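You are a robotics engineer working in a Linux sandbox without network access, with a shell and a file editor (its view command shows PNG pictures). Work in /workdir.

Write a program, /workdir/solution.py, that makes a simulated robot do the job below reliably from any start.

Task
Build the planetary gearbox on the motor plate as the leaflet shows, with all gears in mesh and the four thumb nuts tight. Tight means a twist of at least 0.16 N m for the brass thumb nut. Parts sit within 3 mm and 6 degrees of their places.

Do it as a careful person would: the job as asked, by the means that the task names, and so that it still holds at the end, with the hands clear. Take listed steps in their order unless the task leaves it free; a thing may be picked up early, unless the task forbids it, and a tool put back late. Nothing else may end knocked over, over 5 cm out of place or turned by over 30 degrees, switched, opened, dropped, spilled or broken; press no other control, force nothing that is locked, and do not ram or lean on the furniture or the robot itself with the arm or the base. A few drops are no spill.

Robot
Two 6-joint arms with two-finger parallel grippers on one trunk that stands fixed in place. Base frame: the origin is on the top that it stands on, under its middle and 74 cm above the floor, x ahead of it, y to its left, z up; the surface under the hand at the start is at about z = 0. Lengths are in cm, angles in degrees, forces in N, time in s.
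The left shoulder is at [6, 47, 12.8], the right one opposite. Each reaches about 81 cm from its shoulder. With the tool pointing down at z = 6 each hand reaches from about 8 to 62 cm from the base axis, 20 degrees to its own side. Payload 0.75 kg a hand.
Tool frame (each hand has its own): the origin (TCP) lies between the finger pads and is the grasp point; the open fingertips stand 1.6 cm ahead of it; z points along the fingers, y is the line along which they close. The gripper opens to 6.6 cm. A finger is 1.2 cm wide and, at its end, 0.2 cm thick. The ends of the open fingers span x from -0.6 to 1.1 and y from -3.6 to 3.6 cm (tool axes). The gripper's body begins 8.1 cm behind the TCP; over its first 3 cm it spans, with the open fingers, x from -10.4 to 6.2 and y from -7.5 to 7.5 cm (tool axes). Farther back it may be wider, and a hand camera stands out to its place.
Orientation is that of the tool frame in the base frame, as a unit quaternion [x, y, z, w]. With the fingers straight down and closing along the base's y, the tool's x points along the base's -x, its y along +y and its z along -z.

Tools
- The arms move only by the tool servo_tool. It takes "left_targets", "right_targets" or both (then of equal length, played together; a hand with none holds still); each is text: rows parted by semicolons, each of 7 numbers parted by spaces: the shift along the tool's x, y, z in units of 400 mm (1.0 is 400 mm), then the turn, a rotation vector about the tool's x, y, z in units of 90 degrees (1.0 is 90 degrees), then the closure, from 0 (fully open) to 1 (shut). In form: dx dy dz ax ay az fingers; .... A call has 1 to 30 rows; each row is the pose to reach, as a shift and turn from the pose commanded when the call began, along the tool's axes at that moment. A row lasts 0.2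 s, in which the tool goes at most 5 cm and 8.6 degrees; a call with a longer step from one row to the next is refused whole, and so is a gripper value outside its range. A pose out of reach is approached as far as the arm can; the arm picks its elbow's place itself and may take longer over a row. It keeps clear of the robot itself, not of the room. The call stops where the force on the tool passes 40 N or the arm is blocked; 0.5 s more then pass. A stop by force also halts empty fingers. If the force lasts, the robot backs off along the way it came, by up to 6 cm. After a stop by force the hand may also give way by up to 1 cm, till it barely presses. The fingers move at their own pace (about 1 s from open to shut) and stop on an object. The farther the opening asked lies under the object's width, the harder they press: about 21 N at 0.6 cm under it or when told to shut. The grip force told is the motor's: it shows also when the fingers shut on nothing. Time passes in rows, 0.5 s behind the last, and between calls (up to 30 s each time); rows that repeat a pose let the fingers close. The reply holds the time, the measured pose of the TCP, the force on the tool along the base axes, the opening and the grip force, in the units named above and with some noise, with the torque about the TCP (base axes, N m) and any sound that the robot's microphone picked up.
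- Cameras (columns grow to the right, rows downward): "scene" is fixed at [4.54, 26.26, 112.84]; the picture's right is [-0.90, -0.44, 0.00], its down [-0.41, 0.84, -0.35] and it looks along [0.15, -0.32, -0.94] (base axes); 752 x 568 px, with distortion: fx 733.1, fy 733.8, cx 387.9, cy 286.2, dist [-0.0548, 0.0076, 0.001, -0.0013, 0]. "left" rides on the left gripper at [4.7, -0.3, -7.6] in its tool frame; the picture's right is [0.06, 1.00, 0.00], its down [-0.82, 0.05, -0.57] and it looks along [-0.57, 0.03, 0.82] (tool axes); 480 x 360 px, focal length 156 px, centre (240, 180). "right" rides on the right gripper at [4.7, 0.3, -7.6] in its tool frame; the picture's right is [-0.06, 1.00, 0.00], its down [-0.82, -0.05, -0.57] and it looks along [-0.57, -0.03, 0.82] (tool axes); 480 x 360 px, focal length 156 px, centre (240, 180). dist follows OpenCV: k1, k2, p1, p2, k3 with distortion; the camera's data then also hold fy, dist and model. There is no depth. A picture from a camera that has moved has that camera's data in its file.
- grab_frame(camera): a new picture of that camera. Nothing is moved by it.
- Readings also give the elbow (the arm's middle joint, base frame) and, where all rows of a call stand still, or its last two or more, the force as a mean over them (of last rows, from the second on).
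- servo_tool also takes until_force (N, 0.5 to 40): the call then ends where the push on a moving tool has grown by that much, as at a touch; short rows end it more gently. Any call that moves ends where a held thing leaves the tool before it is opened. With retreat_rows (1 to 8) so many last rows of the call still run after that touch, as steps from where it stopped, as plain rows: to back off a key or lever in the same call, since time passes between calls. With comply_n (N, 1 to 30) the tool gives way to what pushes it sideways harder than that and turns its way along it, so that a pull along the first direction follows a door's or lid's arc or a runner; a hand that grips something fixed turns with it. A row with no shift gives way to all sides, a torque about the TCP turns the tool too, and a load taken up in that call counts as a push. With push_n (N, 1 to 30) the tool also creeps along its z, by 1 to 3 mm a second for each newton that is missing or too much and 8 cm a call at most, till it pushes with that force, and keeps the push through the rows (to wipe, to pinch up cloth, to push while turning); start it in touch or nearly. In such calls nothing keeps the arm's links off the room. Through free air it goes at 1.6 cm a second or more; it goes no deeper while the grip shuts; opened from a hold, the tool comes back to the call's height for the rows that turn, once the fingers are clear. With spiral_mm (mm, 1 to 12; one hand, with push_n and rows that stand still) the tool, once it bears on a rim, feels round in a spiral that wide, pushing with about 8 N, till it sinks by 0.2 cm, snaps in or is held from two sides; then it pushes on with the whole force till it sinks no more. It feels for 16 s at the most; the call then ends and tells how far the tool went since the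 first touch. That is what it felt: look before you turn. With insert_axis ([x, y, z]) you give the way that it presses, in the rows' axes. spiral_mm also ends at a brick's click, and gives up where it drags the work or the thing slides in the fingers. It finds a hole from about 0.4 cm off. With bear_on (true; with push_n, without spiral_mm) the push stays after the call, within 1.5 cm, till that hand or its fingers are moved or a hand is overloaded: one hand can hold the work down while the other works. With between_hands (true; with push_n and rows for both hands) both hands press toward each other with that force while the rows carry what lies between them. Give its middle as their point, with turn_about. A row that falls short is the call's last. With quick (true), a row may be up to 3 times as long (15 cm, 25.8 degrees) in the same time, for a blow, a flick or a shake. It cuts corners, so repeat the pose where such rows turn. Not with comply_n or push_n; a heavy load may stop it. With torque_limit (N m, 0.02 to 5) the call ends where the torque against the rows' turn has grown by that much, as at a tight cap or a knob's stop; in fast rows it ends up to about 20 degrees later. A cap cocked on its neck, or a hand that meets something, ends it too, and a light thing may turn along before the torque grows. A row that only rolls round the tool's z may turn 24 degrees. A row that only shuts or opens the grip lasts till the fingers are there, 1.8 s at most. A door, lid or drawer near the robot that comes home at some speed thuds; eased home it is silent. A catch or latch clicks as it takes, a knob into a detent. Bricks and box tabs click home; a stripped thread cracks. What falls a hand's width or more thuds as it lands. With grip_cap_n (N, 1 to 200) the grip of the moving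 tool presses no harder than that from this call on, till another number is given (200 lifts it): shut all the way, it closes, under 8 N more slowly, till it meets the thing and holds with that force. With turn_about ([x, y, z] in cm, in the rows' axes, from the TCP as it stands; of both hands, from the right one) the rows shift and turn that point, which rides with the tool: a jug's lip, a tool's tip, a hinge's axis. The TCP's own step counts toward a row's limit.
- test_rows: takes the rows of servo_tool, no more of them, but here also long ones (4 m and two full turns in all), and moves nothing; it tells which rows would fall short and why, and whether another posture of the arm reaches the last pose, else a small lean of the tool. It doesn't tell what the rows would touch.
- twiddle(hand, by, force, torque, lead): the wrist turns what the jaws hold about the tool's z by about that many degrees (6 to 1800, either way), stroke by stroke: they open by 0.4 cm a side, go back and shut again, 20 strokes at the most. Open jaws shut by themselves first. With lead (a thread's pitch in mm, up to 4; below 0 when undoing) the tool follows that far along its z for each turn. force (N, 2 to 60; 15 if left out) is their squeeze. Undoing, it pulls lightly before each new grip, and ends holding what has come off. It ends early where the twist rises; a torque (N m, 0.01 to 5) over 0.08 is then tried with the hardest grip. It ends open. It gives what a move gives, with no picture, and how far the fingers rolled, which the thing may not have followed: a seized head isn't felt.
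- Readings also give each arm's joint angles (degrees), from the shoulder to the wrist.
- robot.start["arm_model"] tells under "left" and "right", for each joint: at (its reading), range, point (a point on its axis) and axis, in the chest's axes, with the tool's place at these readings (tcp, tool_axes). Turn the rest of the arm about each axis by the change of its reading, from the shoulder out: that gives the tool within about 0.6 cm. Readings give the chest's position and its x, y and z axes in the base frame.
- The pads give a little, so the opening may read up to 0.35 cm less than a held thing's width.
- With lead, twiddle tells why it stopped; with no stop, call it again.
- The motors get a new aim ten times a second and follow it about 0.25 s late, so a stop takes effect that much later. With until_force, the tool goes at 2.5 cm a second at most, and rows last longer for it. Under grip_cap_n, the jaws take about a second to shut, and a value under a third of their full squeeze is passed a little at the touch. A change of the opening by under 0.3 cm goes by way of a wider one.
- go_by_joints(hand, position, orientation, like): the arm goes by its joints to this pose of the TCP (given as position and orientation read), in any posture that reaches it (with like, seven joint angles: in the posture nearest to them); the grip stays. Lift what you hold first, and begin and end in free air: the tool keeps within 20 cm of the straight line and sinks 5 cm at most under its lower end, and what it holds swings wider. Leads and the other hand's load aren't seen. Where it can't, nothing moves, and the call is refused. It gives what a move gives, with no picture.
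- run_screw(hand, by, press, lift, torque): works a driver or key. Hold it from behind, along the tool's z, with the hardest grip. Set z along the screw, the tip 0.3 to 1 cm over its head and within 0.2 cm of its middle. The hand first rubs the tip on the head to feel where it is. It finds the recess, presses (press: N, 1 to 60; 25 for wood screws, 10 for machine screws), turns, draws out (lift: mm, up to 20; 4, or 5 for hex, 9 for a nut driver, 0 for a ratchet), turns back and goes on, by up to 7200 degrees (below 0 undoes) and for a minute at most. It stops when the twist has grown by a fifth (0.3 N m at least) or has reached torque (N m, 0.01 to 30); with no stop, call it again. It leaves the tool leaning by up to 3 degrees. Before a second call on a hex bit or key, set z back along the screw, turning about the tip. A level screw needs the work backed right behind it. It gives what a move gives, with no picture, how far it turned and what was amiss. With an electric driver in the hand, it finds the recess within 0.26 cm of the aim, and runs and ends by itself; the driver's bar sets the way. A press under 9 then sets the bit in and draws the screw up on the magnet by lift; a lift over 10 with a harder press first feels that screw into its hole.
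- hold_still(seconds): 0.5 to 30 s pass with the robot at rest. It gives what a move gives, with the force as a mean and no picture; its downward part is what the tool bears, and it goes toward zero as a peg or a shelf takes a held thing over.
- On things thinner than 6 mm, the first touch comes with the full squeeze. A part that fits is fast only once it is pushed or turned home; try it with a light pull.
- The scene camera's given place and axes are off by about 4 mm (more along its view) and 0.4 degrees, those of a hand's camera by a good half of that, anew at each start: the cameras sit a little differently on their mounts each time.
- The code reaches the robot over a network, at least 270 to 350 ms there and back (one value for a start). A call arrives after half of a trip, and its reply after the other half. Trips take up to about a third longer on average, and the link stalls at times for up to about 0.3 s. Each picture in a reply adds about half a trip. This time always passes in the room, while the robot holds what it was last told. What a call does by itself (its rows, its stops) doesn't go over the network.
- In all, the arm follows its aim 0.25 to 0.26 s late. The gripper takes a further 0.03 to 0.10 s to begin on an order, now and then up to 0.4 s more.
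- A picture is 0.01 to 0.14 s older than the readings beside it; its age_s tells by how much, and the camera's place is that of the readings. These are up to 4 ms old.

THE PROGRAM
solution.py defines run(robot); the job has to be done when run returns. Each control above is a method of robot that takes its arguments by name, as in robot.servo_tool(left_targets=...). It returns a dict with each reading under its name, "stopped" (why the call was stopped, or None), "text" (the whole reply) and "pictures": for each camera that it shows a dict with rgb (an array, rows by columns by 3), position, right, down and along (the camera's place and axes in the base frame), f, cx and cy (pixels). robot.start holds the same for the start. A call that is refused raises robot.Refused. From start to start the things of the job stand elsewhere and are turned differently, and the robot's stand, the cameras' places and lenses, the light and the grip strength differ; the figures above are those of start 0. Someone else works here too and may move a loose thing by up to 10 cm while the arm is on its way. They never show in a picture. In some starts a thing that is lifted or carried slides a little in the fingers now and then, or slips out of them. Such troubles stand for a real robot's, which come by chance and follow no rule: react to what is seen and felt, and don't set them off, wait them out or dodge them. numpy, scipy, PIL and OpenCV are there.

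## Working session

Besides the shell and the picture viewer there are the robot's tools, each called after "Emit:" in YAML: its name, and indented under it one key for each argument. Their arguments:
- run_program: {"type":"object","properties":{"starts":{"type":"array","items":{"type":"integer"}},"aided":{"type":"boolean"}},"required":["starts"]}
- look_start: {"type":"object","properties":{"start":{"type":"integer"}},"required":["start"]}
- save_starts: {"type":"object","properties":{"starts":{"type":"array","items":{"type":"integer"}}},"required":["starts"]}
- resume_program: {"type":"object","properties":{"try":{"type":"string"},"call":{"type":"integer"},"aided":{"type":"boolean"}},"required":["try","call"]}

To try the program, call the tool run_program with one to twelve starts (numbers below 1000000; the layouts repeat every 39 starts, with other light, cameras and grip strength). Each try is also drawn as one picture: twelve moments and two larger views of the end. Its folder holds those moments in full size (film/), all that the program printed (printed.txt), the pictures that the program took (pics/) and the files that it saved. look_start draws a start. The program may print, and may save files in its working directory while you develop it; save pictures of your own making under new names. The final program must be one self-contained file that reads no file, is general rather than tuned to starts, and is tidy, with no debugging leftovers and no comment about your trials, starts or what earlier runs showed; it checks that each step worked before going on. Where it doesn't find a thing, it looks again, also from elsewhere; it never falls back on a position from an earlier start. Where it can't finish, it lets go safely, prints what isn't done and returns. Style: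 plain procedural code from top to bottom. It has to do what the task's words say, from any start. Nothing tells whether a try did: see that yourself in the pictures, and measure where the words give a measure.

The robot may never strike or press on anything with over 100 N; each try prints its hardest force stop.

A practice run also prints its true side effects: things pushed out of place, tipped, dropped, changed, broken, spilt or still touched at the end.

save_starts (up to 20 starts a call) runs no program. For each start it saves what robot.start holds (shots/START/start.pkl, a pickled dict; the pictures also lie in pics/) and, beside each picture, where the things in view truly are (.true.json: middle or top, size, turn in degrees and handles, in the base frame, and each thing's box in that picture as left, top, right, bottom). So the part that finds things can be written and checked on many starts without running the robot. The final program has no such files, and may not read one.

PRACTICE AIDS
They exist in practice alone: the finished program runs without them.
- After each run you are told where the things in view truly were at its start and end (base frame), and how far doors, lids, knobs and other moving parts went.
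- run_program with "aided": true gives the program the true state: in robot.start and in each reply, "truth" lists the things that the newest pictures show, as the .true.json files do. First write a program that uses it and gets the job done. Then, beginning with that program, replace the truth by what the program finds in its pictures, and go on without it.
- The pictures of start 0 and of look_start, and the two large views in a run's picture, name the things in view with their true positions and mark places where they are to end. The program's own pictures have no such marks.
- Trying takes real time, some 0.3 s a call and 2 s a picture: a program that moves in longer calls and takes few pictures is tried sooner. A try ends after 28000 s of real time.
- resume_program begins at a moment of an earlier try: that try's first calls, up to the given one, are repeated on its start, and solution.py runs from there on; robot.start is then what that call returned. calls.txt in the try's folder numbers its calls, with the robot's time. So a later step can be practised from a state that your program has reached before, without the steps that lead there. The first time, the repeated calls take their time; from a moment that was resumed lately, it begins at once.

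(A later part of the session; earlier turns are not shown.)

```bash
cd /workdir && cat src/h_job.py
```

```text
# ---------------------------------------------------------------- taking parts up and putting them down

def carry_to(hand, frame, far=False):
    """Brings the held part to a pose; False if it is no longer held, or if a long way is blocked."""
    goal = within_reach(hand, frame @ invert(ARM[hand]['held']['grip']))
    if far:
        return travel(hand, goal) and holds(hand)
    glide(hand, goal)
    return holds(hand)


def away_from_foot(hand):
    """A step that takes the tool out from the arm's foot, if it is close to it."""
    heading, distance = stance(hand, tool_now(hand))[:2]
    return polar(np.clip(FOOT_RADIUS + 4.5 - distance, 0, 1.5), heading)


def rise(hand, height):
    """Raises the fingertips to this height."""
    tool = tool_now(hand)
    glide(hand, within_reach(hand, shifted(tool, UP * max(height + TIP - tool[2, 3], 0) + away_from_foot(hand))), 1.5)


def let_go(hand, height):
    """Opens the fingers a little, easing the tips off the part if they catch on it, and raises them."""
    arm = ARM[hand]
    opening = PARTS[arm['held']['kind']]['grip'][2] + 0.8
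    set_opening(hand, opening)
    for _ in range(3):
        if arm['width'] < opening - 0.25:
            say('   CAUGHT', arm['width'])
            set_opening(hand, 0)
            glide(hand, shifted(tool_now(hand), UP * 0.2))
            set_opening(hand, opening)
    arm['held'] = None
    rise(hand, height)


def take_hold(hand, kind, style, frame):
    """Shuts the fingers on a part that has this pose; False if they don't hold it."""
    set_opening(hand, 0)
    grip = invert(tool_now(hand)) @ frame
    grip[1, 3] = invert(grasp(kind, style))[1, 3]
    ARM[hand]['held'] = {'kind': kind, 'style': style, 'grip': grip, 'taken': grip}
    return holds(hand)


def study_held(hand):
    """Looks how the part sits in the fingers, and turns a gear's frame so that its x points at a tooth."""
    view, held = look(hand), ARM[hand]['held']
    fit_held(hand, view)
    if held['kind'] in ('planet', 'ring'):
        turn = pose(rot_z(tooth_turn(view, view['tool'] @ held['grip'], held['kind'])), 0)
        held.update(grip=held['grip'] @ turn, taken=held['taken'] @ turn)


def locate(hand, kind, place, reach, spread):
    """A new picture, and where it shows a part that stands near this place, or None."""
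    view = look(hand)
    fit = fit_part(view, kind, best_match(view, kind, place, reach), place, [1, 1, spread])
    say('   locate', fit['x'][:3], round(fit['x'][3] / DEG, 1), round(fit['share'], 2), int(fit['seen'].sum()), len(fit['seen']), 'by', fit['x'][:3] - place[:3])
    return view, fit['x'] if fit['share'] > 0.52 and fit['seen'].mean() > 0.3 else None


def straddle(hand, kind, place, hold):
    """Brings the open fingers round a part; gives its place, or None if it isn't seen between them."""
    for _ in range(3):
        if not glide(hand, standing(place) @ hold) and away_from_foot(hand).any():
            glide(hand, shifted(standing(place) @ hold, away_from_foot(hand)))
            glide(hand, standing(place) @ hold, 0.3)
        place = locate(hand, kind, place, 0.5, 0.2)[1]
        if place is None:
            return None
        miss = abs((invert(tool_now(hand)) @ standing(place) @ hold)[:3, 3])
        if (miss < [0.2, 0.3, 0.22]).all():
            break
    say('   miss', miss)
    return place if (miss < 0.65).all() else None


def pick(part, hand, style, turn):
    """Takes a part from the table; False if it isn't there or isn't held."""
    kind, listed = part['kind'], part['place']
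    hold, place = grasp(kind, style), np.r_[listed, turn]
    part['tried'].append((hand, style))
    want_opening(hand, PARTS[kind]['grip'][2] + OPEN_BY)
    if not travel(hand, within_reach(hand, standing(place) @ hold @ pose(np.eye(3), -UP * HOVER))):
        return False
    view, place = locate(hand, kind, place, 1.5, 0.25 if hand in JOB['placers'] else 0.6)
    if place is None:
        say('   NOT THERE')
        part.update(evidence=0, weight=0, arms=0, doubts=part['doubts'] + 1)
        note_parts(view)
        look_round(kind, listed)
        return False
    note_parts(view)
    part['place'] = place[:3] * [1, 1, 0]
    if np.linalg.norm(part['place'] - listed) > 1.2:
        return False
    place = straddle(hand, kind, place, hold)
    if place is None:
        say('   NOT THERE close')
        rise(hand, HOVER + 1)
        return False
    if take_hold(hand, kind, style, standing(place)):
        glide(hand, shifted(tool_now(hand), UP * 2.5 + away_from_foot(hand)))
    if not holds(hand):
        say('   NOT HELD', ARM[hand]['width'])
        let_go(hand, HOVER + 1)
        return False
    JOB['parts'] = [other for other in JOB['parts'] if other is not part]
    study_held(hand)
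    return True


def put_down(hand, spot, turn, relays):
    """Stands the held part on the table and lists it there."""
    held = ARM[hand]['held']
    if carry_to(hand, standing(np.r_[spot + UP * HOVER, turn]), True) and carry_to(hand, standing(np.r_[spot + UP * 0.6, turn])):
        carry_to(hand, standing(np.r_[spot - UP * 0.3, turn]))
        place = (tool_now(hand) @ held['grip'])[:3, 3]
        let_go(hand, HOVER + 1)
        JOB['parts'].append(dict(loose_part(held['kind'], place, 20, 1e-3, np.exp(4j * turn)), relays=relays))


def set_aside(hand):
    """Puts the held part on the nearest bare place that this grip can reach."""
    held = ARM[hand]['held']
    for spot in free_spots(held['kind'], [hand], tool_now(hand)[:3, 3]):
        option = grasp_options(held['kind'], spot, 0, 2.5, [hand]).get((hand, held['style']))
        if option and holds(hand):
            put_down(hand, spot, option[1], 0)
        if not holds(hand):
            return


# ---------------------------------------------------------------- fitting parts on the plate

CLEAR_OF_PINS = PLATE_TOP + PIN_TOP + 1
THREAD_PITCH, STROKE_END = 0.125, 160 * DEG
SNUG, TIGHT = 0.13, 0.16  # N m


def see_plate(hand):
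    """Takes a picture, and notes the plate's pose as this arm now finds it."""
    view, held = look(hand), ARM[hand]['held']
    bare = dict(view, image=view['image'].copy())
    bare['image'][cv2.dilate(np.uint8(masks_of(view)['ring'] > 0), np.ones((5, 5))) > 0] = np.nan
    if held and held['kind'] != 'ring':
        rim = np.concatenate([circle(radius + 0.2, z, 16)[:, :3] for radius, z in PARTS[held['kind']]['profile']])
        cover(bare, camera_mount(hand), apply(held['grip'], rim))
    fit = fit_plate(bare, invert(plate_frame()) @ view['camera'], (7, 4, 2, 2), np.r_[[0.5 * DEG] * 3, [0.25] * 3])
    say('   plate', fit['x'] * [57, 57, 57, 1, 1, 1], fit['sides'], round(fit['share'], 2), int(fit['seen'].sum()))
    ARM[hand]['plate'] = view['camera'] @ invert(fit['camera'])
    return dict(view, camera=fit['camera'])


def meshing_turn(kind, index, turn, phase):
    """The turn near this one at which a gear's teeth fall between those already there, plus a share of a tooth."""
    toward = (index + 0.5) * np.pi / 2
    if kind == 'planet':
        wanted = toward + np.pi - (np.pi - (toward - JOB['sun turn']) * 12) / 18
    elif kind == 'ring':
        wanted = toward + (toward - JOB['sun turn']) * 12 / 48
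    else:
        return turn
    pitch = 2 * np.pi / PARTS[kind]['teeth']
    return turn + wrap(wanted - turn, pitch) + phase * pitch


def over_seat(hand, move, height):
    """The pose of a part that stands over its seat, this high above the plate."""
    kind, index = move['part']['kind'], move['index']
    turn = meshing_turn(kind, index, move['end turn'] - JOB['plate'][2], move.get('phase', 0))
    return ARM[hand]['plate'] @ standing(np.r_[seat_of(kind, index)[:2], height, turn])


def held_place(hand, move):
    """The held part's foot: how far it is off its seat's axis along the plate's x and y, and how high above the plate."""
    foot = (invert(ARM[hand]['plate']) @ tool_now(hand) @ ARM[hand]['held']['grip'])[:3, 3]
    return foot - seat_of(move['part']['kind'], move['index']) * [1, 1, 0]


def stir_down(hand, move, height, stir, lead=0):
    """Stirs the held part down to a height, aiming beside its seat by lead; True if it gets there."""
    held = ARM[hand]['held']
    wiggle = {'planet': 2.5, 'ring': 1, 'brace': 1}.get(held['kind'], 0) * DEG
    work_in(hand, held['grip'][:3, 3], over_seat(hand, move, height)[:3, 3] + lead, stir, wiggle)
    say('   worked', held_place(hand, move), round(height, 2), force(hand))
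    return held_place(hand, move)[2] < height + 0.2


def enter(hand, move):
    """Works the held part onto its pin, or its teeth between the others; False if it won't go or is lost."""
    kind, lead = move['part']['kind'], np.zeros(3)
    entry = PARTS[kind]['entry']
    for attempt, move['phase'] in enumerate((0, 0, 0.25, -0.25, 0.5, 0)):
        if not carry_to(hand, over_seat(hand, move, entry + 1)):
            return False
        fit_held(hand, see_plate(hand))
        say('   above', held_place(hand, move), tru(kind, over_seat(hand, move, 0)))
        sunk = stir_down(hand, move, entry - 0.5, 0.25 + 0.04 * attempt, lead)
        if kind == 'nut':
            sunk = np.hypot(*held_place(hand, move)[:2]) < 0.22
        elif sunk and entry == PIN_TOP:
            stir_down(hand, move, entry - 1.2, 0.15)
            sunk = held_place(hand, move)[2] < entry - 0.8
        if sunk:
            return holds(hand)
        lead = np.clip(lead - 0.6 * held_place(hand, move), -0.3, 0.3) * [1, 1, 0]
    return False


def press_home(hand, move):
    """Lowers a part that has gone in to its seat, stirring where it sticks; True if the arm feels it there."""
    seat = PARTS[move['part']['kind']]['seat']
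    carry_to(hand, over_seat(hand, move, seat - 0.2))
    for stir in (0.15, 0.25, 0):
        if not holds(hand):
            break
        see_plate(hand)
        x, y, height = held_place(hand, move)
        say('   down', held_place(hand, move), force(hand), tru(move['part']['kind'], over_seat(hand, move, 0)))
        if height < seat + 0.25 and np.hypot(x, y) < 0.5:
            return True
        if stir:
            stir_down(hand, move, seat - 0.3, stir)
    return False


def tighten(hand):
    """Twists the held nut on in small steps until it resists well; gives the twist that was read twice."""
    twists = [0, 0]
    for _ in range(9):
        if twists[-2] < TIGHT + 0.09 and not roll(hand, ARM[hand]['q'][5] + 6 * DEG, 3 * DEG):
            twists = sorted(twists + [ARM[hand]['twist']])
    say('   twists', np.array(twists[2:]))
    return twists[-2]


def screw_down(hand, move):
    """Runs the nut down stroke by stroke. True when it has come the whole way and, gripped anew, is found tight."""
    arm, nut = ARM[hand], PARTS['nut']
    trim, snug = np.zeros(6), False
    for _ in range(20):
        start = arm['q'][5]
        if snug and tighten(hand) > TIGHT + 0.05:
            return move['turns'] > 4.5
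        snug = not snug and 'torque' in (roll(hand, STROKE_END, 12 * DEG, torque_limit=SNUG) or '')
        move['turns'] = move.get('turns', 0) + (arm['q'][5] - start) / (2 * np.pi)
        say('   stroke', round(move['turns'], 2), snug, held_place(hand, move), arm['width'], 'tz %.2f' % arm['twist'])
        height = max(PIN_TOP - move['turns'] * THREAD_PITCH, nut['seat'])
        aim = joints_for(hand, over_seat(hand, move, height + nut['grip'][0] + TIP) @ pose(facing(0), 0))
        want_opening(hand, nut['grip'][2] + 0.85)
        rest_at(hand, aim + trim)
        roll(hand, 0 if snug else -STROKE_END, 23 * DEG)
        trim += 0.3 * (aim - arm['q'])
        want_opening(hand, 0)
        rest_at(hand, aim + trim)
        if not holds(hand):
            break
    return False


def seat_gap(hand, move):
    """Looks at a part that has been let go; gives how far it stands over its seat, or None if the picture doesn't tell."""
    kind, view = move['part']['kind'], see_plate(hand)
    if kind in ('sun', 'planet'):
        JOB['sun turn'] = tooth_turn(view, pose(np.eye(3), seat_of('sun', 0)), 'sun')
    place = np.r_[seat_of(kind, move['index']), 45 * DEG]
    fit = fit_part(view, kind, place, place, [0.05, 0.05, 0.5], (5, 3, 2, 1.5))
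    say('   seated', fit['x'][:3] - place[:3], round(fit['share'], 2), tru(kind, over_seat(hand, move, 0)))
    return fit['x'][2] - place[2] if fit['share'] > 0.55 and kind != 'spacer' else None


def fit_on(hand, move):
    """Fits the held part and checks it; takes it again where it doesn't sit. False if it is lost or still in the hand."""
    arm, kind, style = ARM[hand], move['part']['kind'], move['key'][1]
    arm['plate'] = plate_frame()
    if not carry_to(hand, over_seat(hand, move, PIN_TOP + 2), True):
        return False
    fit_held(hand, see_plate(hand))
    if PARTS[kind]['entry'] < PIN_TOP:
        carry_to(hand, over_seat(hand, move, PIN_TOP + 1))
    for attempt in range(3):
        entered = holds(hand) and enter(hand, move)
        if holds(hand) and not entered:
            return False
        felt = entered and (screw_down if kind == 'nut' else press_home)(hand, move)
        height = held_place(hand, move)[2] if holds(hand) else PARTS[kind]['seat'] + 0.4 * (kind == 'nut')
        let_go(hand, CLEAR_OF_PINS)
        gap = seat_gap(hand, move)
        if gap is None and felt and (kind in ('planet', 'spacer', 'nut') or attempt == 2):
            return True
        if gap is not None and (gap < 0.65 if felt else gap < 0.45 and kind != 'nut'):
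            return True
        say('   RETRY', kind, felt, gap, height)
        know_command(hand)
        frame = over_seat(hand, move, height if gap is None else PARTS[kind]['seat'] + gap)
        glide(hand, frame @ grasp(kind, style))
        if not take_hold(hand, kind, style, frame):
            return False
        study_held(hand)
    return False


# ---------------------------------------------------------------- the job

def count_built(kind):
    return sum(done == kind for done, index in JOB['built'])


def missing(kind):
    """How many parts of a kind are neither on the plate nor listed without doubt."""
    return PARTS[kind]['count'] - count_built(kind) - sum(part['evidence'] > 0.25 and not part['doubts'] for part in candidates(kind))


def look_round(kind, near):
    """Looks for a part from over the place where it was."""
    hand = min(HANDS, key=lambda one: np.hypot(*(near - ARM[one]['shoulder'])[:2]) - 12 * (one == JOB['busy']))
    heading, distance = stance(hand, pose(facing(0), near))[:2]
    for yaw in (0, 100, -100):
        if missing(kind) > 0:
            take_turn(hand)
            want_opening(hand, FULL_OPENING)
            travel(hand, within_reach(hand, stance_pose(hand, [heading, max(distance, 19), 25, yaw * DEG, 5 * DEG])))
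            note_parts(look(hand))
            say('   look round', yaw, missing(kind))


def look_everywhere():
    JOB['surveys'] += 1
    for view in survey((0, 50, -50)[JOB['surveys'] % 3]):
        note_parts(dict(view, camera=shifted(view['camera'], JOB['scene shift'] * (view['name'] == 'scene'))))


def make_move(move):
    """Takes a part onto the plate or to another spot, and looks for it if it is lost on the way."""
    part, (hand, style) = move['part'], move['key']
    say('MOVE', part['kind'], part['place'][:2], hand, style, move.get('index', move.get('spot')), round(move['cost'], 1), tru(part['kind'], pose(np.eye(3), part['place'])))
    take_turn(hand)
    if not pick(part, hand, style, move['turn']):
        return
    if 'spot' in move:
        put_down(hand, move['spot'], move['end turn'], part['relays'] + 1)
    elif fit_on(hand, move):
        JOB['built'].append((part['kind'], move['index']))
    if holds(hand):
        say('ASIDE')
        set_aside(hand)
    if ARM[hand]['held'] and not holds(hand):
        say('LOST', part['kind'], tool_now(hand)[:3, 3], ARM[hand]['width'])
        let_go(hand, CLEAR_OF_PINS)
        look_round(part['kind'], tool_now(hand)[:3, 3])
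        say('   ', [(t['centre'], t['tilt']) for t in JOB['robot'].truth if t['name'] == NAMES[part['kind']]])


def fit_all(kind):
    """Gets all parts of a kind onto the plate; False if that can't be done."""
    JOB['surveys'] = 0
    for _ in range(5 * PARTS[kind]['count'] + 6):
        if count_built(kind) == PARTS[kind]['count'] or any(holds(hand) for hand in HANDS):
            break
        move = choose_move(kind)
        if move and move['part']['doubts'] <= JOB['surveys']:
            make_move(move)
        elif JOB['surveys'] < 3:
            say('SURVEY')
            look_everywhere()
        else:
            break
    return count_built(kind) == PARTS[kind]['count']


def run(robot):
    set_up(robot)
    try:
        if not get_ready():
            print('The motor plate was not found.')
        else:
            for kind in PARTS:
                if not fit_all(kind):
                    break
    except robot.Refused as refusal:
        print('The robot refused a call:', refusal)
    for hand in HANDS:
        if holds(hand):
            set_aside(hand)
    take_turn(None)
    left = ['%d %s' % (part['count'] - count_built(kind), kind) for kind, part in PARTS.items() if count_built(kind) < part['count']]
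    print('Not fitted: ' + ', '.join(left) if left else 'The gearbox is built and its four nuts are tight.')
```

```bash
cd /workdir && cat src/b_move.py src/c_sight.py
```

```text
# ---------------------------------------------------------------- moving the arms

LONGEST_SPAN = 60.0


def tool_now(hand):
    return true_tool(hand, ARM[hand]['q'])


def shifted(frame, shift):
    return pose(frame[:3, :3], frame[:3, 3] + shift)


def take_readings(reply):
    for hand, arm in ARM.items():
        tool = read_pose(reply, hand)
        arm['q'], arm['width'] = inverse(hand, tool), reply[hand + '_grip_width']
        arm['twist'] = -tool[:3, 2] @ reply[hand + '_wrist_torque']


def send(hand, steps, **options):
    """One call of the servo with rows of turn and shift; gives why the robot stopped short, or None."""
    arm = ARM[hand]
    rows = ';'.join(' '.join('%.6f' % value for value in (*step[3:] / 40, *step[:3] / (90 * DEG), arm['closure']))
                    for step in steps)
    reply = JOB['robot'].servo_tool(**{hand + '_targets': rows}, **options)
    take_readings(reply)
    stop = reply['stopped'] or next((key for key in reply if 'out of reach' in key), None)
    if stop:
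        guess_command(hand)
    else:
        arm['command'] = arm['command'] @ twist(steps[-1])
    return stop


def play(hand, joint_rows):
    """Sends rows of commanded joint angles as tool poses; False if the robot stopped short."""
    commands = [ARM[hand]['command']]
    for q in joint_rows:
        start = commands[-1]
        step = untwist(invert(start) @ forward(hand, q))
        count = int(max(np.linalg.norm(step[:3]) / (8.3 * DEG), np.linalg.norm(step[3:]) / 4.8)) + 1
        commands += [start @ twist(step * (k + 1) / count) for k in range(count)]
    return not any(send(hand, [untwist(invert(ARM[hand]['command']) @ command) for command in commands[first:first + 20]])
                   for first in range(1, len(commands), 20))


def roll(hand, angle, pace, **options):
    """Turns the last joint alone to this angle; gives why it stopped short, or None."""
    by = angle - inverse(hand, ARM[hand]['command'])[5]
    return send(hand, np.linspace(0, [0, 0, by, 0, 0, 0], int(abs(by) / pace) + 2)[1:], **options)


def friction_lag(q, way):
    """How far weight and friction hold each joint from its command; way is 1 or -1 as it turns, 0 at rest."""
    load = np.sin(q[1] + ELBOW_BEND) + 0.95 * np.sin(q[1] + q[2])
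    return (np.array([0, 0.79 * load, 0.3, 0, 0.05, 0]) - way * np.array([0.15, 0.54 * load, 0.45, 0.15, 0.25, 0.2])) * DEG


def guess_command(hand):
    """After a stop, the pose that the arm was last told is known only from where it rests."""
    arm = ARM[hand]
    arm['command'], arm['sure'] = forward(hand, arm['q'] - friction_lag(arm['q'], 0)), False


def know_command(hand):
    """Commands the pose that the arm has, so that later rows start from a known pose."""
    arm = ARM[hand]
    if not arm['sure']:
        guess_command(hand)
        try:
            take_readings(JOB['robot'].go_by_joints(hand=hand, position=list(arm['command'][:3, 3]),
                                                    orientation=list(Rotation.from_matrix(arm['command'][:3, :3]).as_quat())))
        except JOB['robot'].Refused:
            return
        arm['sure'] = True


def follow(hand, path):
    """Takes the joints through these readings, leading each one by what its friction holds back."""
    last, rows = ARM[hand]['q'], []
    for q in path:
        rows.append(q - friction_lag(q, np.clip((q - last) / (0.05 * DEG), -1, 1)))
        last = q
    return play(hand, rows + rows[-1:])


def glide(hand, goal, step=1.0):
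    """Moves the tool in a straight line to a pose nearby."""
    start = tool_now(hand)
    way = untwist(invert(start) @ goal)
    count = int(max(np.linalg.norm(way[3:]) / step, np.linalg.norm(way[:3]) / (6 * DEG))) + 1
    return follow(hand, [joints_for(hand, start @ twist(way * (k + 1) / count)) for k in range(count)])


def fine_joints(hand, point):
    """Joint turns per cm of shift of a point of the tool, by the waist, the shoulder and the wrist's pitch alone."""
    q = ARM[hand]['q']
    slopes = np.stack([apply(true_tool(hand, q + np.eye(6)[k] * 1e-4), point) - apply(true_tool(hand, q), point)
                       for k in (0, 1, 4)], 1) / 1e-4
    return np.eye(6)[:, [0, 1, 4]] @ np.linalg.inv(slopes)


def work_in(hand, point, goal, stir, wiggle=0.0, rows=14):
    """Lowers a point of the tool to a place below it by the shoulder alone, stirring and twisting more and more on the way."""
    q, slopes = ARM[hand]['q'], fine_joints(hand, point)
    miss, commands = goal - apply(tool_now(hand), point), []
    for k in range(1, rows + 1):
        share = min(k / 10, 1)
        aim = q + slopes @ (miss * [1, 1, share] + polar(stir * share * (k < rows), k * 2 * np.pi / 5))
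        aim[5] += wiggle * k / rows * (k < rows) * np.sin(k * 2 * np.pi / 7)
        commands.append(aim - friction_lag(aim, np.array([0, 1, 0, 0, 0, 0])))
    return play(hand, commands)


def rest_at(hand, q):
    """Lets the arm come to rest at these joint readings, with its last joint as it is."""
    q = np.r_[q[:5], ARM[hand]['q'][5]]
    play(hand, [q - friction_lag(q, 0)] * 3)


def want_opening(hand, opening):
    ARM[hand]['closure'] = float(np.clip(1 - opening / FULL_OPENING, 0, 1))


def set_opening(hand, opening):
    want_opening(hand, opening)
    return play(hand, [inverse(hand, ARM[hand]['command'])] * 3)


def holds(hand):
    held = ARM[hand]['held']
    return held is not None and -0.45 < ARM[hand]['width'] - PARTS[held['kind']]['grip'][2] < 0.35


def stance(hand, tool):
    """A pose as heading and distance from the shoulder, height, yaw from that heading, and lean."""
    x, y = tool[:2, 3] - ARM[hand]['shoulder'][:2]
    heading, yaw = np.arctan2(y, x), np.arctan2(-tool[0, 1], tool[1, 1])
    return np.array([heading, np.hypot(x, y), tool[2, 3], wrap(yaw - heading), np.arctan2(-tool[2, 0], -tool[2, 2])])


def stance_pose(hand, values):
    heading, distance, z, yaw, lean = values
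    return pose(facing(heading + yaw, lean), ARM[hand]['shoulder'] * [1, 1, 0] + polar(distance, heading, z))


def span(hand, tool):
    """How far the wrist has to be from the shoulder."""
    return np.linalg.norm(tool[:3, 3] - WRIST_TO_TCP * tool[:3, 2] - ARM[hand]['shoulder'])


def within_reach(hand, tool):
    """This pose, drawn toward the shoulder as far as the arm needs it."""
    wrist = tool[:3, 3] - WRIST_TO_TCP * tool[:3, 2] - ARM[hand]['shoulder']
    share = np.sqrt(max((LONGEST_SPAN + 0.1) ** 2 - wrist[2] ** 2, 1)) / np.hypot(*wrist[:2])
    return shifted(tool, wrist * [1, 1, 0] * min(share - 1, 0))


def route(hand, start, goal, height, farthest):
    """Up to a height, round the shoulder no farther out than given, and down."""
    ends = [stance(hand, start), stance(hand, goal)]
    raised = [np.r_[end[:2], max(end[2], height), end[3:]] for end in ends]
    drawn_in = [np.r_[end[0], min(end[1], farthest), end[2:]] for end in raised]
    corners, path = [ends[0], raised[0], *drawn_in, raised[1], ends[1]], []
    for a, b in zip(corners, corners[1:]):
        change = abs(b - a)
        count = int(np.ceil(max(np.hypot(change[0] * max(a[1], b[1]), np.hypot(change[1], change[2])) / 3.5,
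                                np.hypot((b - a)[[0, 3]].sum(), change[4]) / (7.5 * DEG))))
        path += [stance_pose(hand, values) for values in np.linspace(a, b, count + 1)[1:]]
    return [within_reach(hand, tool) for tool in path[:-1] + [goal]]


def look(hand):
    return make_view(hand, JOB['robot'].grab_frame(camera=hand)['pictures'][hand])


# ---------------------------------------------------------------- edges in the hand cameras' pictures

def project(view, camera, points):
    local = (points - camera[:3, 3]) @ camera[:3, :3]
    return local[..., :2] / np.maximum(local[..., 2:], 0.05) * view['f'] + view['centre']


def cover(view, camera, points, margin=5):
    """Blanks the part of the picture behind the hull of these points."""
    hull = cv2.convexHull(np.clip(project(view, camera, points), -4000, 4000).round().astype(np.int32))
    mask = np.zeros(view['image'].shape[:2], np.uint8)
    cv2.fillConvexPoly(mask, hull, 1)
    cv2.polylines(mask, [hull], True, 1, margin)
    view['image'][mask > 0] = np.nan


def plain_view(name, picture):
    """A picture, freed of its lens's distortion, with its camera where the robot says it is."""
    image, f, centre = picture['rgb'].astype(np.float32), picture['f'], np.array([picture['cx'], picture['cy']])
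    if picture.get('dist') is not None:
        lens = np.array([[f, 0, centre[0]], [0, picture.get('fy', f), centre[1]], [0, 0, 1]])
        image = cv2.undistort(image, lens, np.array(picture['dist'], float), None, lens * [1, f / lens[1, 1], 1])
    return {'name': name, 'image': cv2.GaussianBlur(image, (0, 0), 0.55), 'camera': given_camera(picture), 'f': f, 'centre': centre}


def place_view(view):
    """Puts a hand camera's view where the arm's errors, as known by now, say it was taken."""
    view['tool'] = true_tool(view['name'], view['q'])
    view['camera'] = view['tool'] @ camera_mount(view['name'])
    return view


def make_view(hand, picture, fingers=False):
    arm, view = ARM[hand], plain_view(hand, picture)
    view.update(q=inverse(hand, shifted(view['camera'], -arm['camera shift']) @ invert(arm['drawn mount'])))
    place_view(view)
    for side in () if fingers else (-1, 1):
        for corners in (FINGER_CORNERS, FINGER_BOSS):
            cover(view, camera_mount(hand), (corners + [0, arm['width'] / 2, 0]) * [1, side, 1], 3)
    return view


def sample(image, pixels):
    """The picture's colours at these pixels; nan where it is blanked or ends."""
    flat = pixels.reshape(-1, pixels.shape[-2], 2).astype(np.float32)
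    colours = cv2.remap(image, flat, None, cv2.INTER_LINEAR, borderValue=[np.nan] * 4)
    return colours.reshape(pixels.shape[:-1] + image.shape[2:])


def edge_normals(view, camera, edges):
    """Edges are rows of (point, tangent, colour weights); the normals point to their right."""
    pixels = project(view, camera, edges[:, :3])
    along = project(view, camera, edges[:, :3] + 1e-3 * edges[:, 3:6]) - pixels
    return pixels, along[:, ::-1] * [-1, 1] / (np.linalg.norm(along, axis=1, keepdims=True) + 1e-12)


def contrast(change, edges):
    """How strongly a change of colour across each edge is of the kind expected; any kind, if it has no weights."""
    weights = edges[:, None, 6:]
    return np.where(weights.any(-1), (change * weights).sum(-1), np.sqrt((change ** 2).mean(-1)))


def shade_gain(colours):
    """Edges in the shade count for more, by up to three times."""
    return np.clip(120 / (np.nan_to_num(colours.mean(-1), nan=120) + 20), 1, 3)


def snap(view, camera, edges, reach):
    """For each edge point, the best edge within reach pixels across it: pixel, normal and strength."""
    pixels, normals = edge_normals(view, camera, edges)
    steps = np.arange(-reach - 1, reach + 1.01, 0.5)
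    colours = sample(view['image'], pixels[:, None] + steps[:, None] * normals[:, None])
    strength = contrast(colours[:, 2:] - colours[:, :-2], edges) * shade_gain(colours[:, len(steps) // 2, None])
    steps = steps[1:-1]
    before, peak, after = strength[:, :-2], strength[:, 1:-1], strength[:, 2:]
    score = np.where((peak >= before) & (peak > after), peak, 0) * np.exp(-0.5 * (steps[1:-1] / reach) ** 2)
    rows, best = np.arange(len(edges)), score.argmax(1)
    before, peak, after = before[rows, best], peak[rows, best], after[rows, best]
    offsets = steps[1:-1][best] + np.nan_to_num(0.25 * (before - after) / np.minimum(before - 2 * peak + after, -1e-6))
    seen = np.isfinite(strength[:, len(steps) // 2])
    return pixels + offsets[:, None] * normals, normals, np.where(seen, np.where(score[rows, best] > 0, peak, 0), -1)


def fit_edges(views, cameras, edges, x, spread, reaches, faint=6.0, prior=None):
    """Moves x, from which cameras(x) places each view's camera in the model, till the edges lie on the pictures'."""
    prior = x if prior is None else prior
    for reach in reaches:
        models = [edges(camera) for camera in cameras(x)]
        found = [snap(view, camera, model, reach) for view, camera, model in zip(views, cameras(x), models)]
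        strength = np.concatenate([one[2] for one in found])

        def misses(y):
            return np.concatenate([((project(view, camera, model[:, :3]) - one[0]) * one[1]).sum(1)
                                   for view, camera, model, one in zip(views, cameras(y), models, found)])

        scale = max(reach / 5, 0.3)
        for _ in range(3):
            weights = (strength > faint) / np.hypot(scale, misses(x)) / 1.5
            x, information = solve(lambda y: np.r_[misses(y) * weights, (y - prior) / spread], x, 1)
    hits = (strength > faint) & (abs(misses(x)) < 0.8)
    return {'x': x, 'information': information, 'hits': hits, 'seen': strength >= 0,
            'share': hits.sum() / max((strength >= 0).sum(), 1)}


def line(start, end, count, weights=(0, 0, 0)):
    points = np.linspace(start, end, 2 * count + 1)[1::2]
    return np.c_[points, np.tile(np.r_[np.subtract(end, start), weights], (count, 1))]


def circle(radius, z, count, weights=(0, 0, 0), centre=(0, 0, 0)):
    angles = np.arange(count) * 2 * np.pi / count
    return np.c_[polar(radius, angles, z) + centre, polar(1, angles + np.pi / 2), np.tile(weights, (count, 1))]


def seat_camera(hand, pictures):
    """Finds how the hand's camera sits on its mount from the edges of the open fingers."""
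    arm, edges = ARM[hand], []
    for start, end in FINGER_EDGES + [0, FULL_OPENING / 2, 0]:
        start, end = start + 0.12 * (end - start), end + 0.15 * (start - end)
        edges += [line(start, end, 30, [-1, 0, 0]), line(end * [1, -1, 1], start * [1, -1, 1], 30, [-1, 0, 0])]
    views = [make_view(hand, picture, True) for picture in pictures]
    fit = fit_edges(views, lambda x: [arm['drawn mount'] @ twist(x)] * len(views), lambda camera: np.concatenate(edges),
                    np.zeros(6), np.r_[[0.15 * DEG] * 3, [0.25] * 3], (14, 8, 4, 2, 2), 15)
    arm['mount'] = arm['drawn mount'] @ twist(fit['x'])
    return fit['share'] > 0.6


# ---------------------------------------------------------------- the plate, and the arms' errors seen against it

def plate_frame(place=None):
    x, y, yaw = JOB['plate'] if place is None else place
    return pose(rot_z(yaw), [x, y, PLATE_TOP])


def plate_edges(camera):
    """The plate's outline: the lower edge of the sides that face the camera, the upper edge of the others."""
    edges = []
    for angle in np.arange(4) * np.pi / 2:
        out, along = polar(1, angle), polar(PLATE_HALF - 0.15, angle + np.pi / 2)
        middle = out * PLATE_HALF - UP * PLATE_THICK * (camera[:3, 3] @ out > PLATE_HALF)
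        edges.append(line(middle - along, middle + along, 50, [1, 0, 0]))
    return np.concatenate(edges)


def fit_plate(view, camera, reaches, spread):
    fit = fit_edges([view], lambda x: [camera @ twist(x)], plate_edges, np.zeros(6), spread, reaches, 10)
    fit['camera'] = camera @ twist(fit['x'])
    fit['sides'] = int((fit['hits'].reshape(4, -1).sum(1) >= 8).sum())
    return fit


def calibrate(rounds=4):
    """Fits both arms' errors and the plate's place to all sightings of the plate."""
    def misses(x):
        to_plate, out = invert(plate_frame(x[40:])), []
        for sighting in JOB['sightings']:
            hand = sighting['hand']
            errors = x[20 * HANDS.index(hand):][:20]
            camera = to_plate @ true_tool(hand, sighting['q'], errors) @ camera_mount(hand, errors)
            out.append(sighting['root'] @ untwist(invert(sighting['camera']) @ camera))
        return np.array(out)

    x = np.r_[ARM['left']['errors'], ARM['right']['errors'], JOB['plate']]
    prior, spread = np.r_[np.zeros(40), JOB['plate guess']], np.r_[ERROR_SPREAD, ERROR_SPREAD, 3, 3, 0.1]
    weights = 1
    for _ in range(rounds):
        x, _ = solve(lambda y: np.r_[(y - prior) / spread, (weights * misses(y)).ravel()], x, 1)
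        weights = 1 / np.sqrt(1 + (misses(x) ** 2).sum(1, keepdims=True) / 30)
    ARM['left']['errors'], ARM['right']['errors'], JOB['plate'] = x[:20], x[20:40], x[40:]


def note_sighting(view, fit):
    scatter = np.linalg.inv(fit['information']) + np.diag(np.r_[[0.06 * DEG] * 3, [0.02] * 3] ** 2)
    JOB['sightings'].append({'hand': view['name'], 'q': view['q'], 'camera': fit['camera'],
                             'root': np.linalg.cholesky(np.linalg.inv(scatter)).T})
```

```bash
cd /workdir && cat src/d_parts.py src/e_survey.py
```

```text
# ---------------------------------------------------------------- the parts' outlines

LIGHTER, REDDER, BLUER, ANY = np.full(3, 1 / 3), np.array([1, -0.5, -0.5]), np.array([0, -1.0, 1.0]), np.zeros(3)


def cylinder(camera, radius, low, high, count, weights):
    """An upright cylinder's silhouette: the far half of its top, the near half of its foot and its sides."""
    distance, bearing = np.hypot(*camera[:2, 3]), np.arctan2(camera[1, 3], camera[0, 3])
    top, foot = circle(radius, high, count, weights), circle(radius, low, count, weights)
    near = top[:, :2] @ camera[:2, 3] > radius ** 2
    edges = [top[~near], foot[near]]
    if distance > 1.5 * radius:
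        half = np.arccos(radius / distance)
        edges += [line(polar(radius, bearing + half, low), polar(radius, bearing + half, high), 6, weights),
                  line(polar(radius, bearing - half, high), polar(radius, bearing - half, low), 6, weights)]
    return np.concatenate(edges)


def part_edges(kind, camera):
    """The edges of a part that stands at the origin, as this camera sees them."""
    top = PARTS[kind]['height']
    if kind == 'sun':
        edges = [circle(0.26, top - 0.1, 16, [1, 0, 0]), circle(0.94, top, 40)]
    elif kind == 'bearing':
        edges = [circle(0.912, top, 40, -REDDER), circle(0.6, top, 24, REDDER)]
    elif kind == 'planet':
        edges = [circle(0.75, top, 40, [0, 0, 1]), circle(1.48, top, 40)]
    elif kind == 'spacer':
        edges = [cylinder(camera, 0.65, 0, top, 32, LIGHTER), circle(0.46, top, 16, LIGHTER)]
    elif kind == 'nut':
        edges = [cylinder(camera, 1.16, 0.72, top, 32, weights) for weights in (BLUER, ANY)] + [circle(0.41, top, 32)]
    elif kind == 'ring':
        edges = [cylinder(camera, 7.15, 0, top, 120, REDDER), circle(6.3, top, 60)]
    else:
        arm = np.concatenate([circle(1.04, top, 24, centre=[ORBIT, 0, 0])[np.r_[0:9, 16:24]],
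                              circle(0.42, top, 12, [0, 0, 1], [ORBIT, 0, 0]),
                              line([1.2, -0.8, top], [2.7, -0.8, top], 5), line([2.7, 0.8, top], [1.2, 0.8, top], 5)])
        edges = [np.c_[arm[:, :3] @ rot_z(angle).T, arm[:, 3:6] @ rot_z(angle).T, arm[:, 6:]] for angle in np.arange(4) * np.pi / 2]
    return np.concatenate(edges)


def standing(x):
    """The pose of an upright part from its x, y, z and turn."""
    return pose(rot_z(x[3]), x[:3])


def best_match(view, kind, place, reach, step=0.08):
    """Slides a part's edges over the picture round this place; gives the place where they fit best."""
    span = np.arange(-reach, reach + 1e-6, step)
    shifts = np.stack(np.meshgrid(span, span, [0]), -1).reshape(-1, 3)
    best = (-1, place)
    for turn in np.arange(0, 90, 4) * DEG if kind == 'brace' else [0]:
        camera = invert(standing(place + [0, 0, 0, turn])) @ view['camera']
        edges = part_edges(kind, camera)[::2]
        normals = edge_normals(view, camera, edges)[1][:, None]
        pixels = project(view, camera, edges[:, None, :3] + shifts @ rot_z(place[3] + turn))
        right, left = (sample(view['image'], pixels + side * normals) for side in (0.8, -0.8))
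        strength = contrast(right - left, edges) * shade_gain((right + left) / 2)
        scores = np.nan_to_num(np.tanh(strength / 40)).mean(0)
        best = max(best, (scores.max(), place + np.r_[shifts[scores.argmax()], turn]), key=lambda one: one[0])
    return best[1]


def fit_part(view, kind, place, prior, spread, reaches=(3, 2, 1.5)):
    spread = np.r_[spread, 0.2 if kind == 'brace' else 1e-4]
    return fit_edges([view], lambda x: [invert(standing(x)) @ view['camera']], lambda camera: part_edges(kind, camera),
                     place, spread, reaches, prior=prior)


def fit_held(hand, view):
    """Corrects the pose of the held part in the tool's frame; where it isn't as it was taken, tries how it may have slid."""
    held, mount = ARM[hand]['held'], camera_mount(hand)
    spread = np.r_[[1.5 * DEG] * 2, 3 * DEG if held['kind'] == 'brace' else 1e-4, 0.25, 0.1, 0.1]

    def fit_near(grip, x):
        fit = fit_edges([view], lambda y: [invert(grip @ twist(y)) @ mount], lambda camera: part_edges(held['kind'], camera),
                        x, spread, (5, 3, 2, 1.5), prior=np.zeros(6))
        return fit['share'], grip @ twist(fit['x'])

    share, grip = fit_near(held['taken'], untwist(invert(held['taken']) @ held['grip']))
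    say('   held', untwist(invert(held['taken']) @ grip) * [57, 57, 57, 1, 1, 1], round(share, 2), ARM[hand]['width'])
    if share > 0.5:
        held['grip'] = grip
        return
    slides = [pose(rot_y(tilt * DEG), [x, 0, z + 1]) for x in (-0.4, 0, 0.4) for z in (-0.5, 0, 0.5) for tilt in (-8, 0, 8)]
    share, grip = max((fit_near(slide @ shifted(held['grip'], -UP), np.zeros(6)) for slide in slides), key=lambda fit: fit[0])
    if share > 0.72:
        say('   SLID', untwist(invert(held['taken']) @ grip) * [57, 57, 57, 1, 1, 1], round(share, 2))
        held['grip'] = held['taken'] = grip


def tooth_turn(view, frame, kind):
    """How far a gear's teeth are turned in this frame."""
    teeth, colour = PARTS[kind]['teeth'], {'sun': [1, 0, -1], 'planet': [0, 0, 1], 'ring': [-1, 1, 0]}[kind]
    angles = np.arange(teeth * 12) * np.pi / 6 / teeth
    points = apply(frame, polar(PARTS[kind]['pitch_radius'] + np.array([[-0.08], [0], [0.08]]), angles, TOOTH_TOP))
    values = (sample(view['image'], project(view, view['camera'], points)) @ colour).mean(0)
    values -= np.mean([np.roll(values, k) for k in range(-6, 6)], 0)
    return np.angle(np.nansum(values * np.exp(1j * teeth * angles))) / teeth


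# ---------------------------------------------------------------- finding things by their colours

def ground(view, pixels, z):
    """Where the rays through these pixels come down to the height z; nan for rays that stay high."""
    camera = view['camera']
    rays = (pixels - view['centre']) / view['f'] @ camera[:3, :2].T + camera[:3, 2]
    return camera[:3, 3] + rays * (z - camera[2, 3]) / np.where(rays[..., 2:] < -0.15, rays[..., 2:], np.nan)


def learn_wood(views):
    """The colour of the table's wood as each camera renders it, as ratios to its blue."""
    for name in {view['name'] for view in views}:
        grid = np.stack(np.meshgrid(np.arange(5, 42), np.arange(-60, 60), [0]), -1).reshape(1, -1, 3)
        colours = np.concatenate([sample(view['image'], project(view, view['camera'], grid))[0]
                                  for view in views if view['name'] == name])
        colours = colours[(colours[:, 2] > 50) & (colours[:, 0] < 215) & (colours[:, 0] > 1.22 * colours[:, 2])]
        JOB['wood'][name] = np.median(colours / colours[:, 2:], 0) if len(colours) > 30 else np.array([1.5, 1.28, 1])


def colour_masks(view):
    """Sorts the pixels by how they differ from wood of the same blue and from the wood round them."""
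    image = view['image'] + 3
    blue = image[..., 2]
    like = blue[..., None] * JOB['wood'][view['name']]
    like = np.where(like < 205, like, 205 + 50 * np.tanh((like - 205) / 50))
    warmth = (image[..., 0] - like[..., 0]) / (np.maximum(like[..., 0] - blue, 0) + 6)
    yellow = np.log(image[..., 1] / like[..., 1])
    red = np.log(image[..., 0] / like[..., 0]) - yellow
    light = np.log(image.mean(-1))
    wood = (warmth > -0.42) & (yellow < 0.25) & (abs(red) < 0.14) & (blue < 246) & (light > 3.5)
    weight = cv2.blur(np.float32(wood), (41, 41)) + 1e-3
    light -= (cv2.blur(np.float32(np.where(wood, light, 0)), (41, 41)) + 1e-3 * 5) / weight
    white = ((warmth < -0.55) | (blue >= 246)) & (red > -0.4) & (red < 0.05)
    table = (warmth > -0.42) & (abs(yellow) < 0.3) & (abs(red) < 0.3) & (blue < 250) & (light > -1.1)
    return {'wood': wood & (light > -0.9), 'flat': table | (red < -0.45), 'grey': white & (light < -0.2),
            'sun': (red > 0.2) & (yellow > 0.05), 'bearing': (red > 0.08) & (yellow < -0.03),
            'nut': (yellow > 0.28) & (red < 0.2), 'spacer': (light < -0.85) & (yellow < 0.15) & (abs(red) < 0.45),
            'planet': white & (light > -0.9), 'brace': white & (light > -0.5), 'ring': red < -0.45}


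def masks_of(view):
    """The colour masks of a view as pictures that are nan where it is blanked."""
    if 'masks' not in view:
        view['masks'] = {name: mask + 0 * view['image'][..., 0] for name, mask in colour_masks(view).items()}
    return view['masks']


def from_above(view, name, xs, ys, z):
    """A colour mask redrawn on a level grid."""
    points = np.dstack([*np.meshgrid(xs, ys, indexing='ij'), np.full((len(xs), len(ys)), z)])
    return sample(masks_of(view)[name], project(view, view['camera'], points))


def spot_plate(view, near, reach):
    """Where round this place the picture best shows a grey square of the plate's size with wood round it."""
    xs, ys = (np.arange(-half - 10, half + 10, 0.25) + middle for middle, half in zip(near, reach))
    grey, wood = (np.nan_to_num(from_above(view, name, xs, ys, PLATE_TOP)) for name in ('grey', 'wood'))
    inner, outer = (60, 60), (72, 72)
    border = (cv2.blur(wood, outer) * 72 ** 2 - cv2.blur(wood, inner) * 60 ** 2) / (72 ** 2 - 60 ** 2)
    score = (cv2.blur(grey - wood, inner) + 0.5 * border)[40:-40, 40:-40]
    row, column = np.unravel_index(score.argmax(), score.shape)
    return np.array([xs[row + 40], ys[column + 40], 0]), score.max()


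def silhouette(view, kind, place, margin=0.0):
    points = np.concatenate([polar(radius + margin, np.arange(24) * np.pi / 12, z) for radius, z in PARTS[kind]['profile']])
    return cv2.convexHull(np.float32(project(view, view['camera'], points + [*place[:2], 0])))[:, 0]


def centroid(outline):
    moments = cv2.moments(outline)
    return np.array([moments['m10'], moments['m01']]) / max(moments['m00'], 1e-6)


def loose_part(kind, place, evidence, weight, arms):
    """An entry for the list of loose parts; arms is a complex number that turns four times as fast as the part."""
    return {'kind': kind, 'place': place * [1, 1, 0], 'evidence': evidence, 'weight': weight, 'arms': weight * arms,
            'tried': [], 'doubts': 0, 'relays': 0}


def find_parts(view):
    """The patches that have a part's colour, size and shape, and wood round them."""
    found, masks = [], masks_of(view)
    for kind, part in PARTS.items():
        mask = np.uint8(masks[kind] > 0)
        count, labels, boxes, middles = cv2.connectedComponentsWithStats(cv2.dilate(mask, np.ones((2, 2))))
        for label in np.flatnonzero(boxes[1:, 4] > 20) + 1:
            place = ground(view, middles[label], part['height'] / 2)
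            distance = np.linalg.norm(place - view['camera'][:3, 3])
            if not (distance < 0.42 * view['f'] and -12 < place[0] < 80 and abs(place[1]) < 90):
                continue
            pixels = np.argwhere((labels == label) & (mask > 0))[:, None, ::-1]
            hull = cv2.convexHull(np.float32(pixels + [[0.4, 0], [-0.4, 0], [0, 0.4], [0, -0.4]]).reshape(-1, 2))[:, 0]
            for _ in range(2):
                place += ground(view, centroid(hull), 1) - ground(view, centroid(silhouette(view, kind, place)), 1)
            if not np.isfinite(place).all():
                continue
            outline = silhouette(view, kind, place)
            shared, area = cv2.intersectConvexConvex(hull, outline)[0], cv2.contourArea(hull)
            match = shared / (area + cv2.contourArea(outline) - shared)
            round_it = np.nan_to_num(sample(masks['wood'], silhouette(view, kind, place, 0.3 + 2.5 * distance / view['f']))).mean()
            filled = len(pixels) / area
            if match * round_it ** 3 > 0.35 and part['filled'][0] < filled < part['filled'][1]:
                weight = (view['camera'][2, 3] / distance ** 2) ** 2
                arms = (((ground(view, pixels, place[2]) - place) @ [1, 1j, 0]) ** 4).mean()
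                found.append(dict(loose_part(kind, place, (match * round_it ** 3) ** 2, weight, arms),
                                  pixel=project(view, view['camera'], place)))
    return found


def radius_of(kind):
    return max(radius for radius, z in PARTS[kind]['profile'])


def note_parts(view):
    """Adds what a picture shows to the list of loose parts."""
    for new in find_parts(view):
        for old in JOB['parts']:
            if old['kind'] == new['kind'] and np.linalg.norm(old['place'] - new['place']) < radius_of(new['kind']) + 1.1:
                for name in ('weight', 'evidence', 'arms'):
                    old[name] += new[name]
                old['place'] = old['place'] + (new['place'] - old['place']) * new['weight'] / old['weight']
                break
        else:
            if np.abs(new['place'][:2] - JOB['plate'][:2]).max() > PLATE_HALF:
                JOB['parts'].append(new)


def calibrate_on_parts(hand, views):
    """Fits the errors of an arm that is too far from the plate to the parts that the other cameras have placed."""
    marks = [(view, [new for new in find_parts(view) if any(old['kind'] == new['kind'] for old in JOB['parts'])]) for view in views]
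    found = [new for view, some in marks for new in some]

    def places(errors):
        cameras = [dict(view, camera=true_tool(hand, view['q'], errors) @ camera_mount(hand, errors)) for view, some in marks]
        return np.array([ground(camera, new['pixel'], PARTS[new['kind']]['height'] / 2)[:2]
                         for camera, (view, some) in zip(cameras, marks) for new in some])

    errors = ARM[hand]['errors']
    for scale in (5, 4, 3, 2, 1.5, 1, 1, 0.7) if found else ():
        goals = np.array([min((old['place'][:2] for old in JOB['parts'] if old['kind'] == new['kind']),
                              key=lambda one: np.linalg.norm(one - place)) for new, place in zip(found, places(errors))])
        weights = scale / (scale ** 2 + ((places(errors) - goals) ** 2).sum(1, keepdims=True))
        errors = solve(lambda x: np.r_[x / ERROR_SPREAD, np.nan_to_num(weights * (places(x) - goals)).ravel()], errors, 1)[0]
    ARM[hand]['errors'] = errors


# ---------------------------------------------------------------- the map of what stands on the table

MAP_X, MAP_Y = np.arange(-20, 90, 0.5), np.arange(-100, 100, 0.5)


def robot_posts():
    """The arms' feet and the scene camera's pole as upright tubes: x, y, inner radius, outer radius, top."""
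    return [(*arm['shoulder'][:2], -9, radius, top) for arm in ARM.values() for radius, top in ((FOOT_RADIUS, FOOT_TOP), (7.3, 15))
            ] + [(0, 0, -9, 7.3, 3.5), (0, 0, -9, 5.8, 100)]


def map_table(views):
    """The room left at each height. Where no bare table is seen, something rises away from the robot like a leaflet."""
    flat = np.array([from_above(view, 'flat', MAP_X, MAP_Y, 0) for view in views])
    x, y = np.meshgrid(MAP_X, MAP_Y, indexing='ij')
    near = np.array([np.hypot(x - view['camera'][0, 3], y - view['camera'][1, 3]) < 1.3 * view['camera'][2, 3] for view in views])
    free = (((flat > 0.5) & near).sum(0) > 0.45 * (np.isfinite(flat) & near).sum(0)) | (x < 0)
    free |= np.maximum(abs(x - JOB['plate'][0]), abs(y - JOB['plate'][1])) < PLATE_HALF + 2.5
    for part in JOB['parts']:
        free |= np.hypot(x - part['place'][0], y - part['place'][1]) < radius_of(part['kind']) + 1.2
    for post_x, post_y, _, radius, _ in robot_posts():
        free |= np.hypot(x - post_x, y - post_y) < radius + 1
    taken = cv2.morphologyEx(np.uint8(~free), cv2.MORPH_OPEN, np.ones((2, 2)))
    heights = np.zeros(free.shape, np.float32)
    for row in range(1, len(MAP_X)):
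        heights[row] = taken[row] * np.clip(heights[row - 1] + 0.5 * 1.7, 2.5, 22)
    layers = [np.uint8(heights > level) for level in range(24)]
    JOB['room'] = np.array([cv2.distanceTransform(1 - layer, cv2.DIST_L2, 3) - cv2.distanceTransform(layer, cv2.DIST_L2, 3)
                            for layer in layers]) / 2
```

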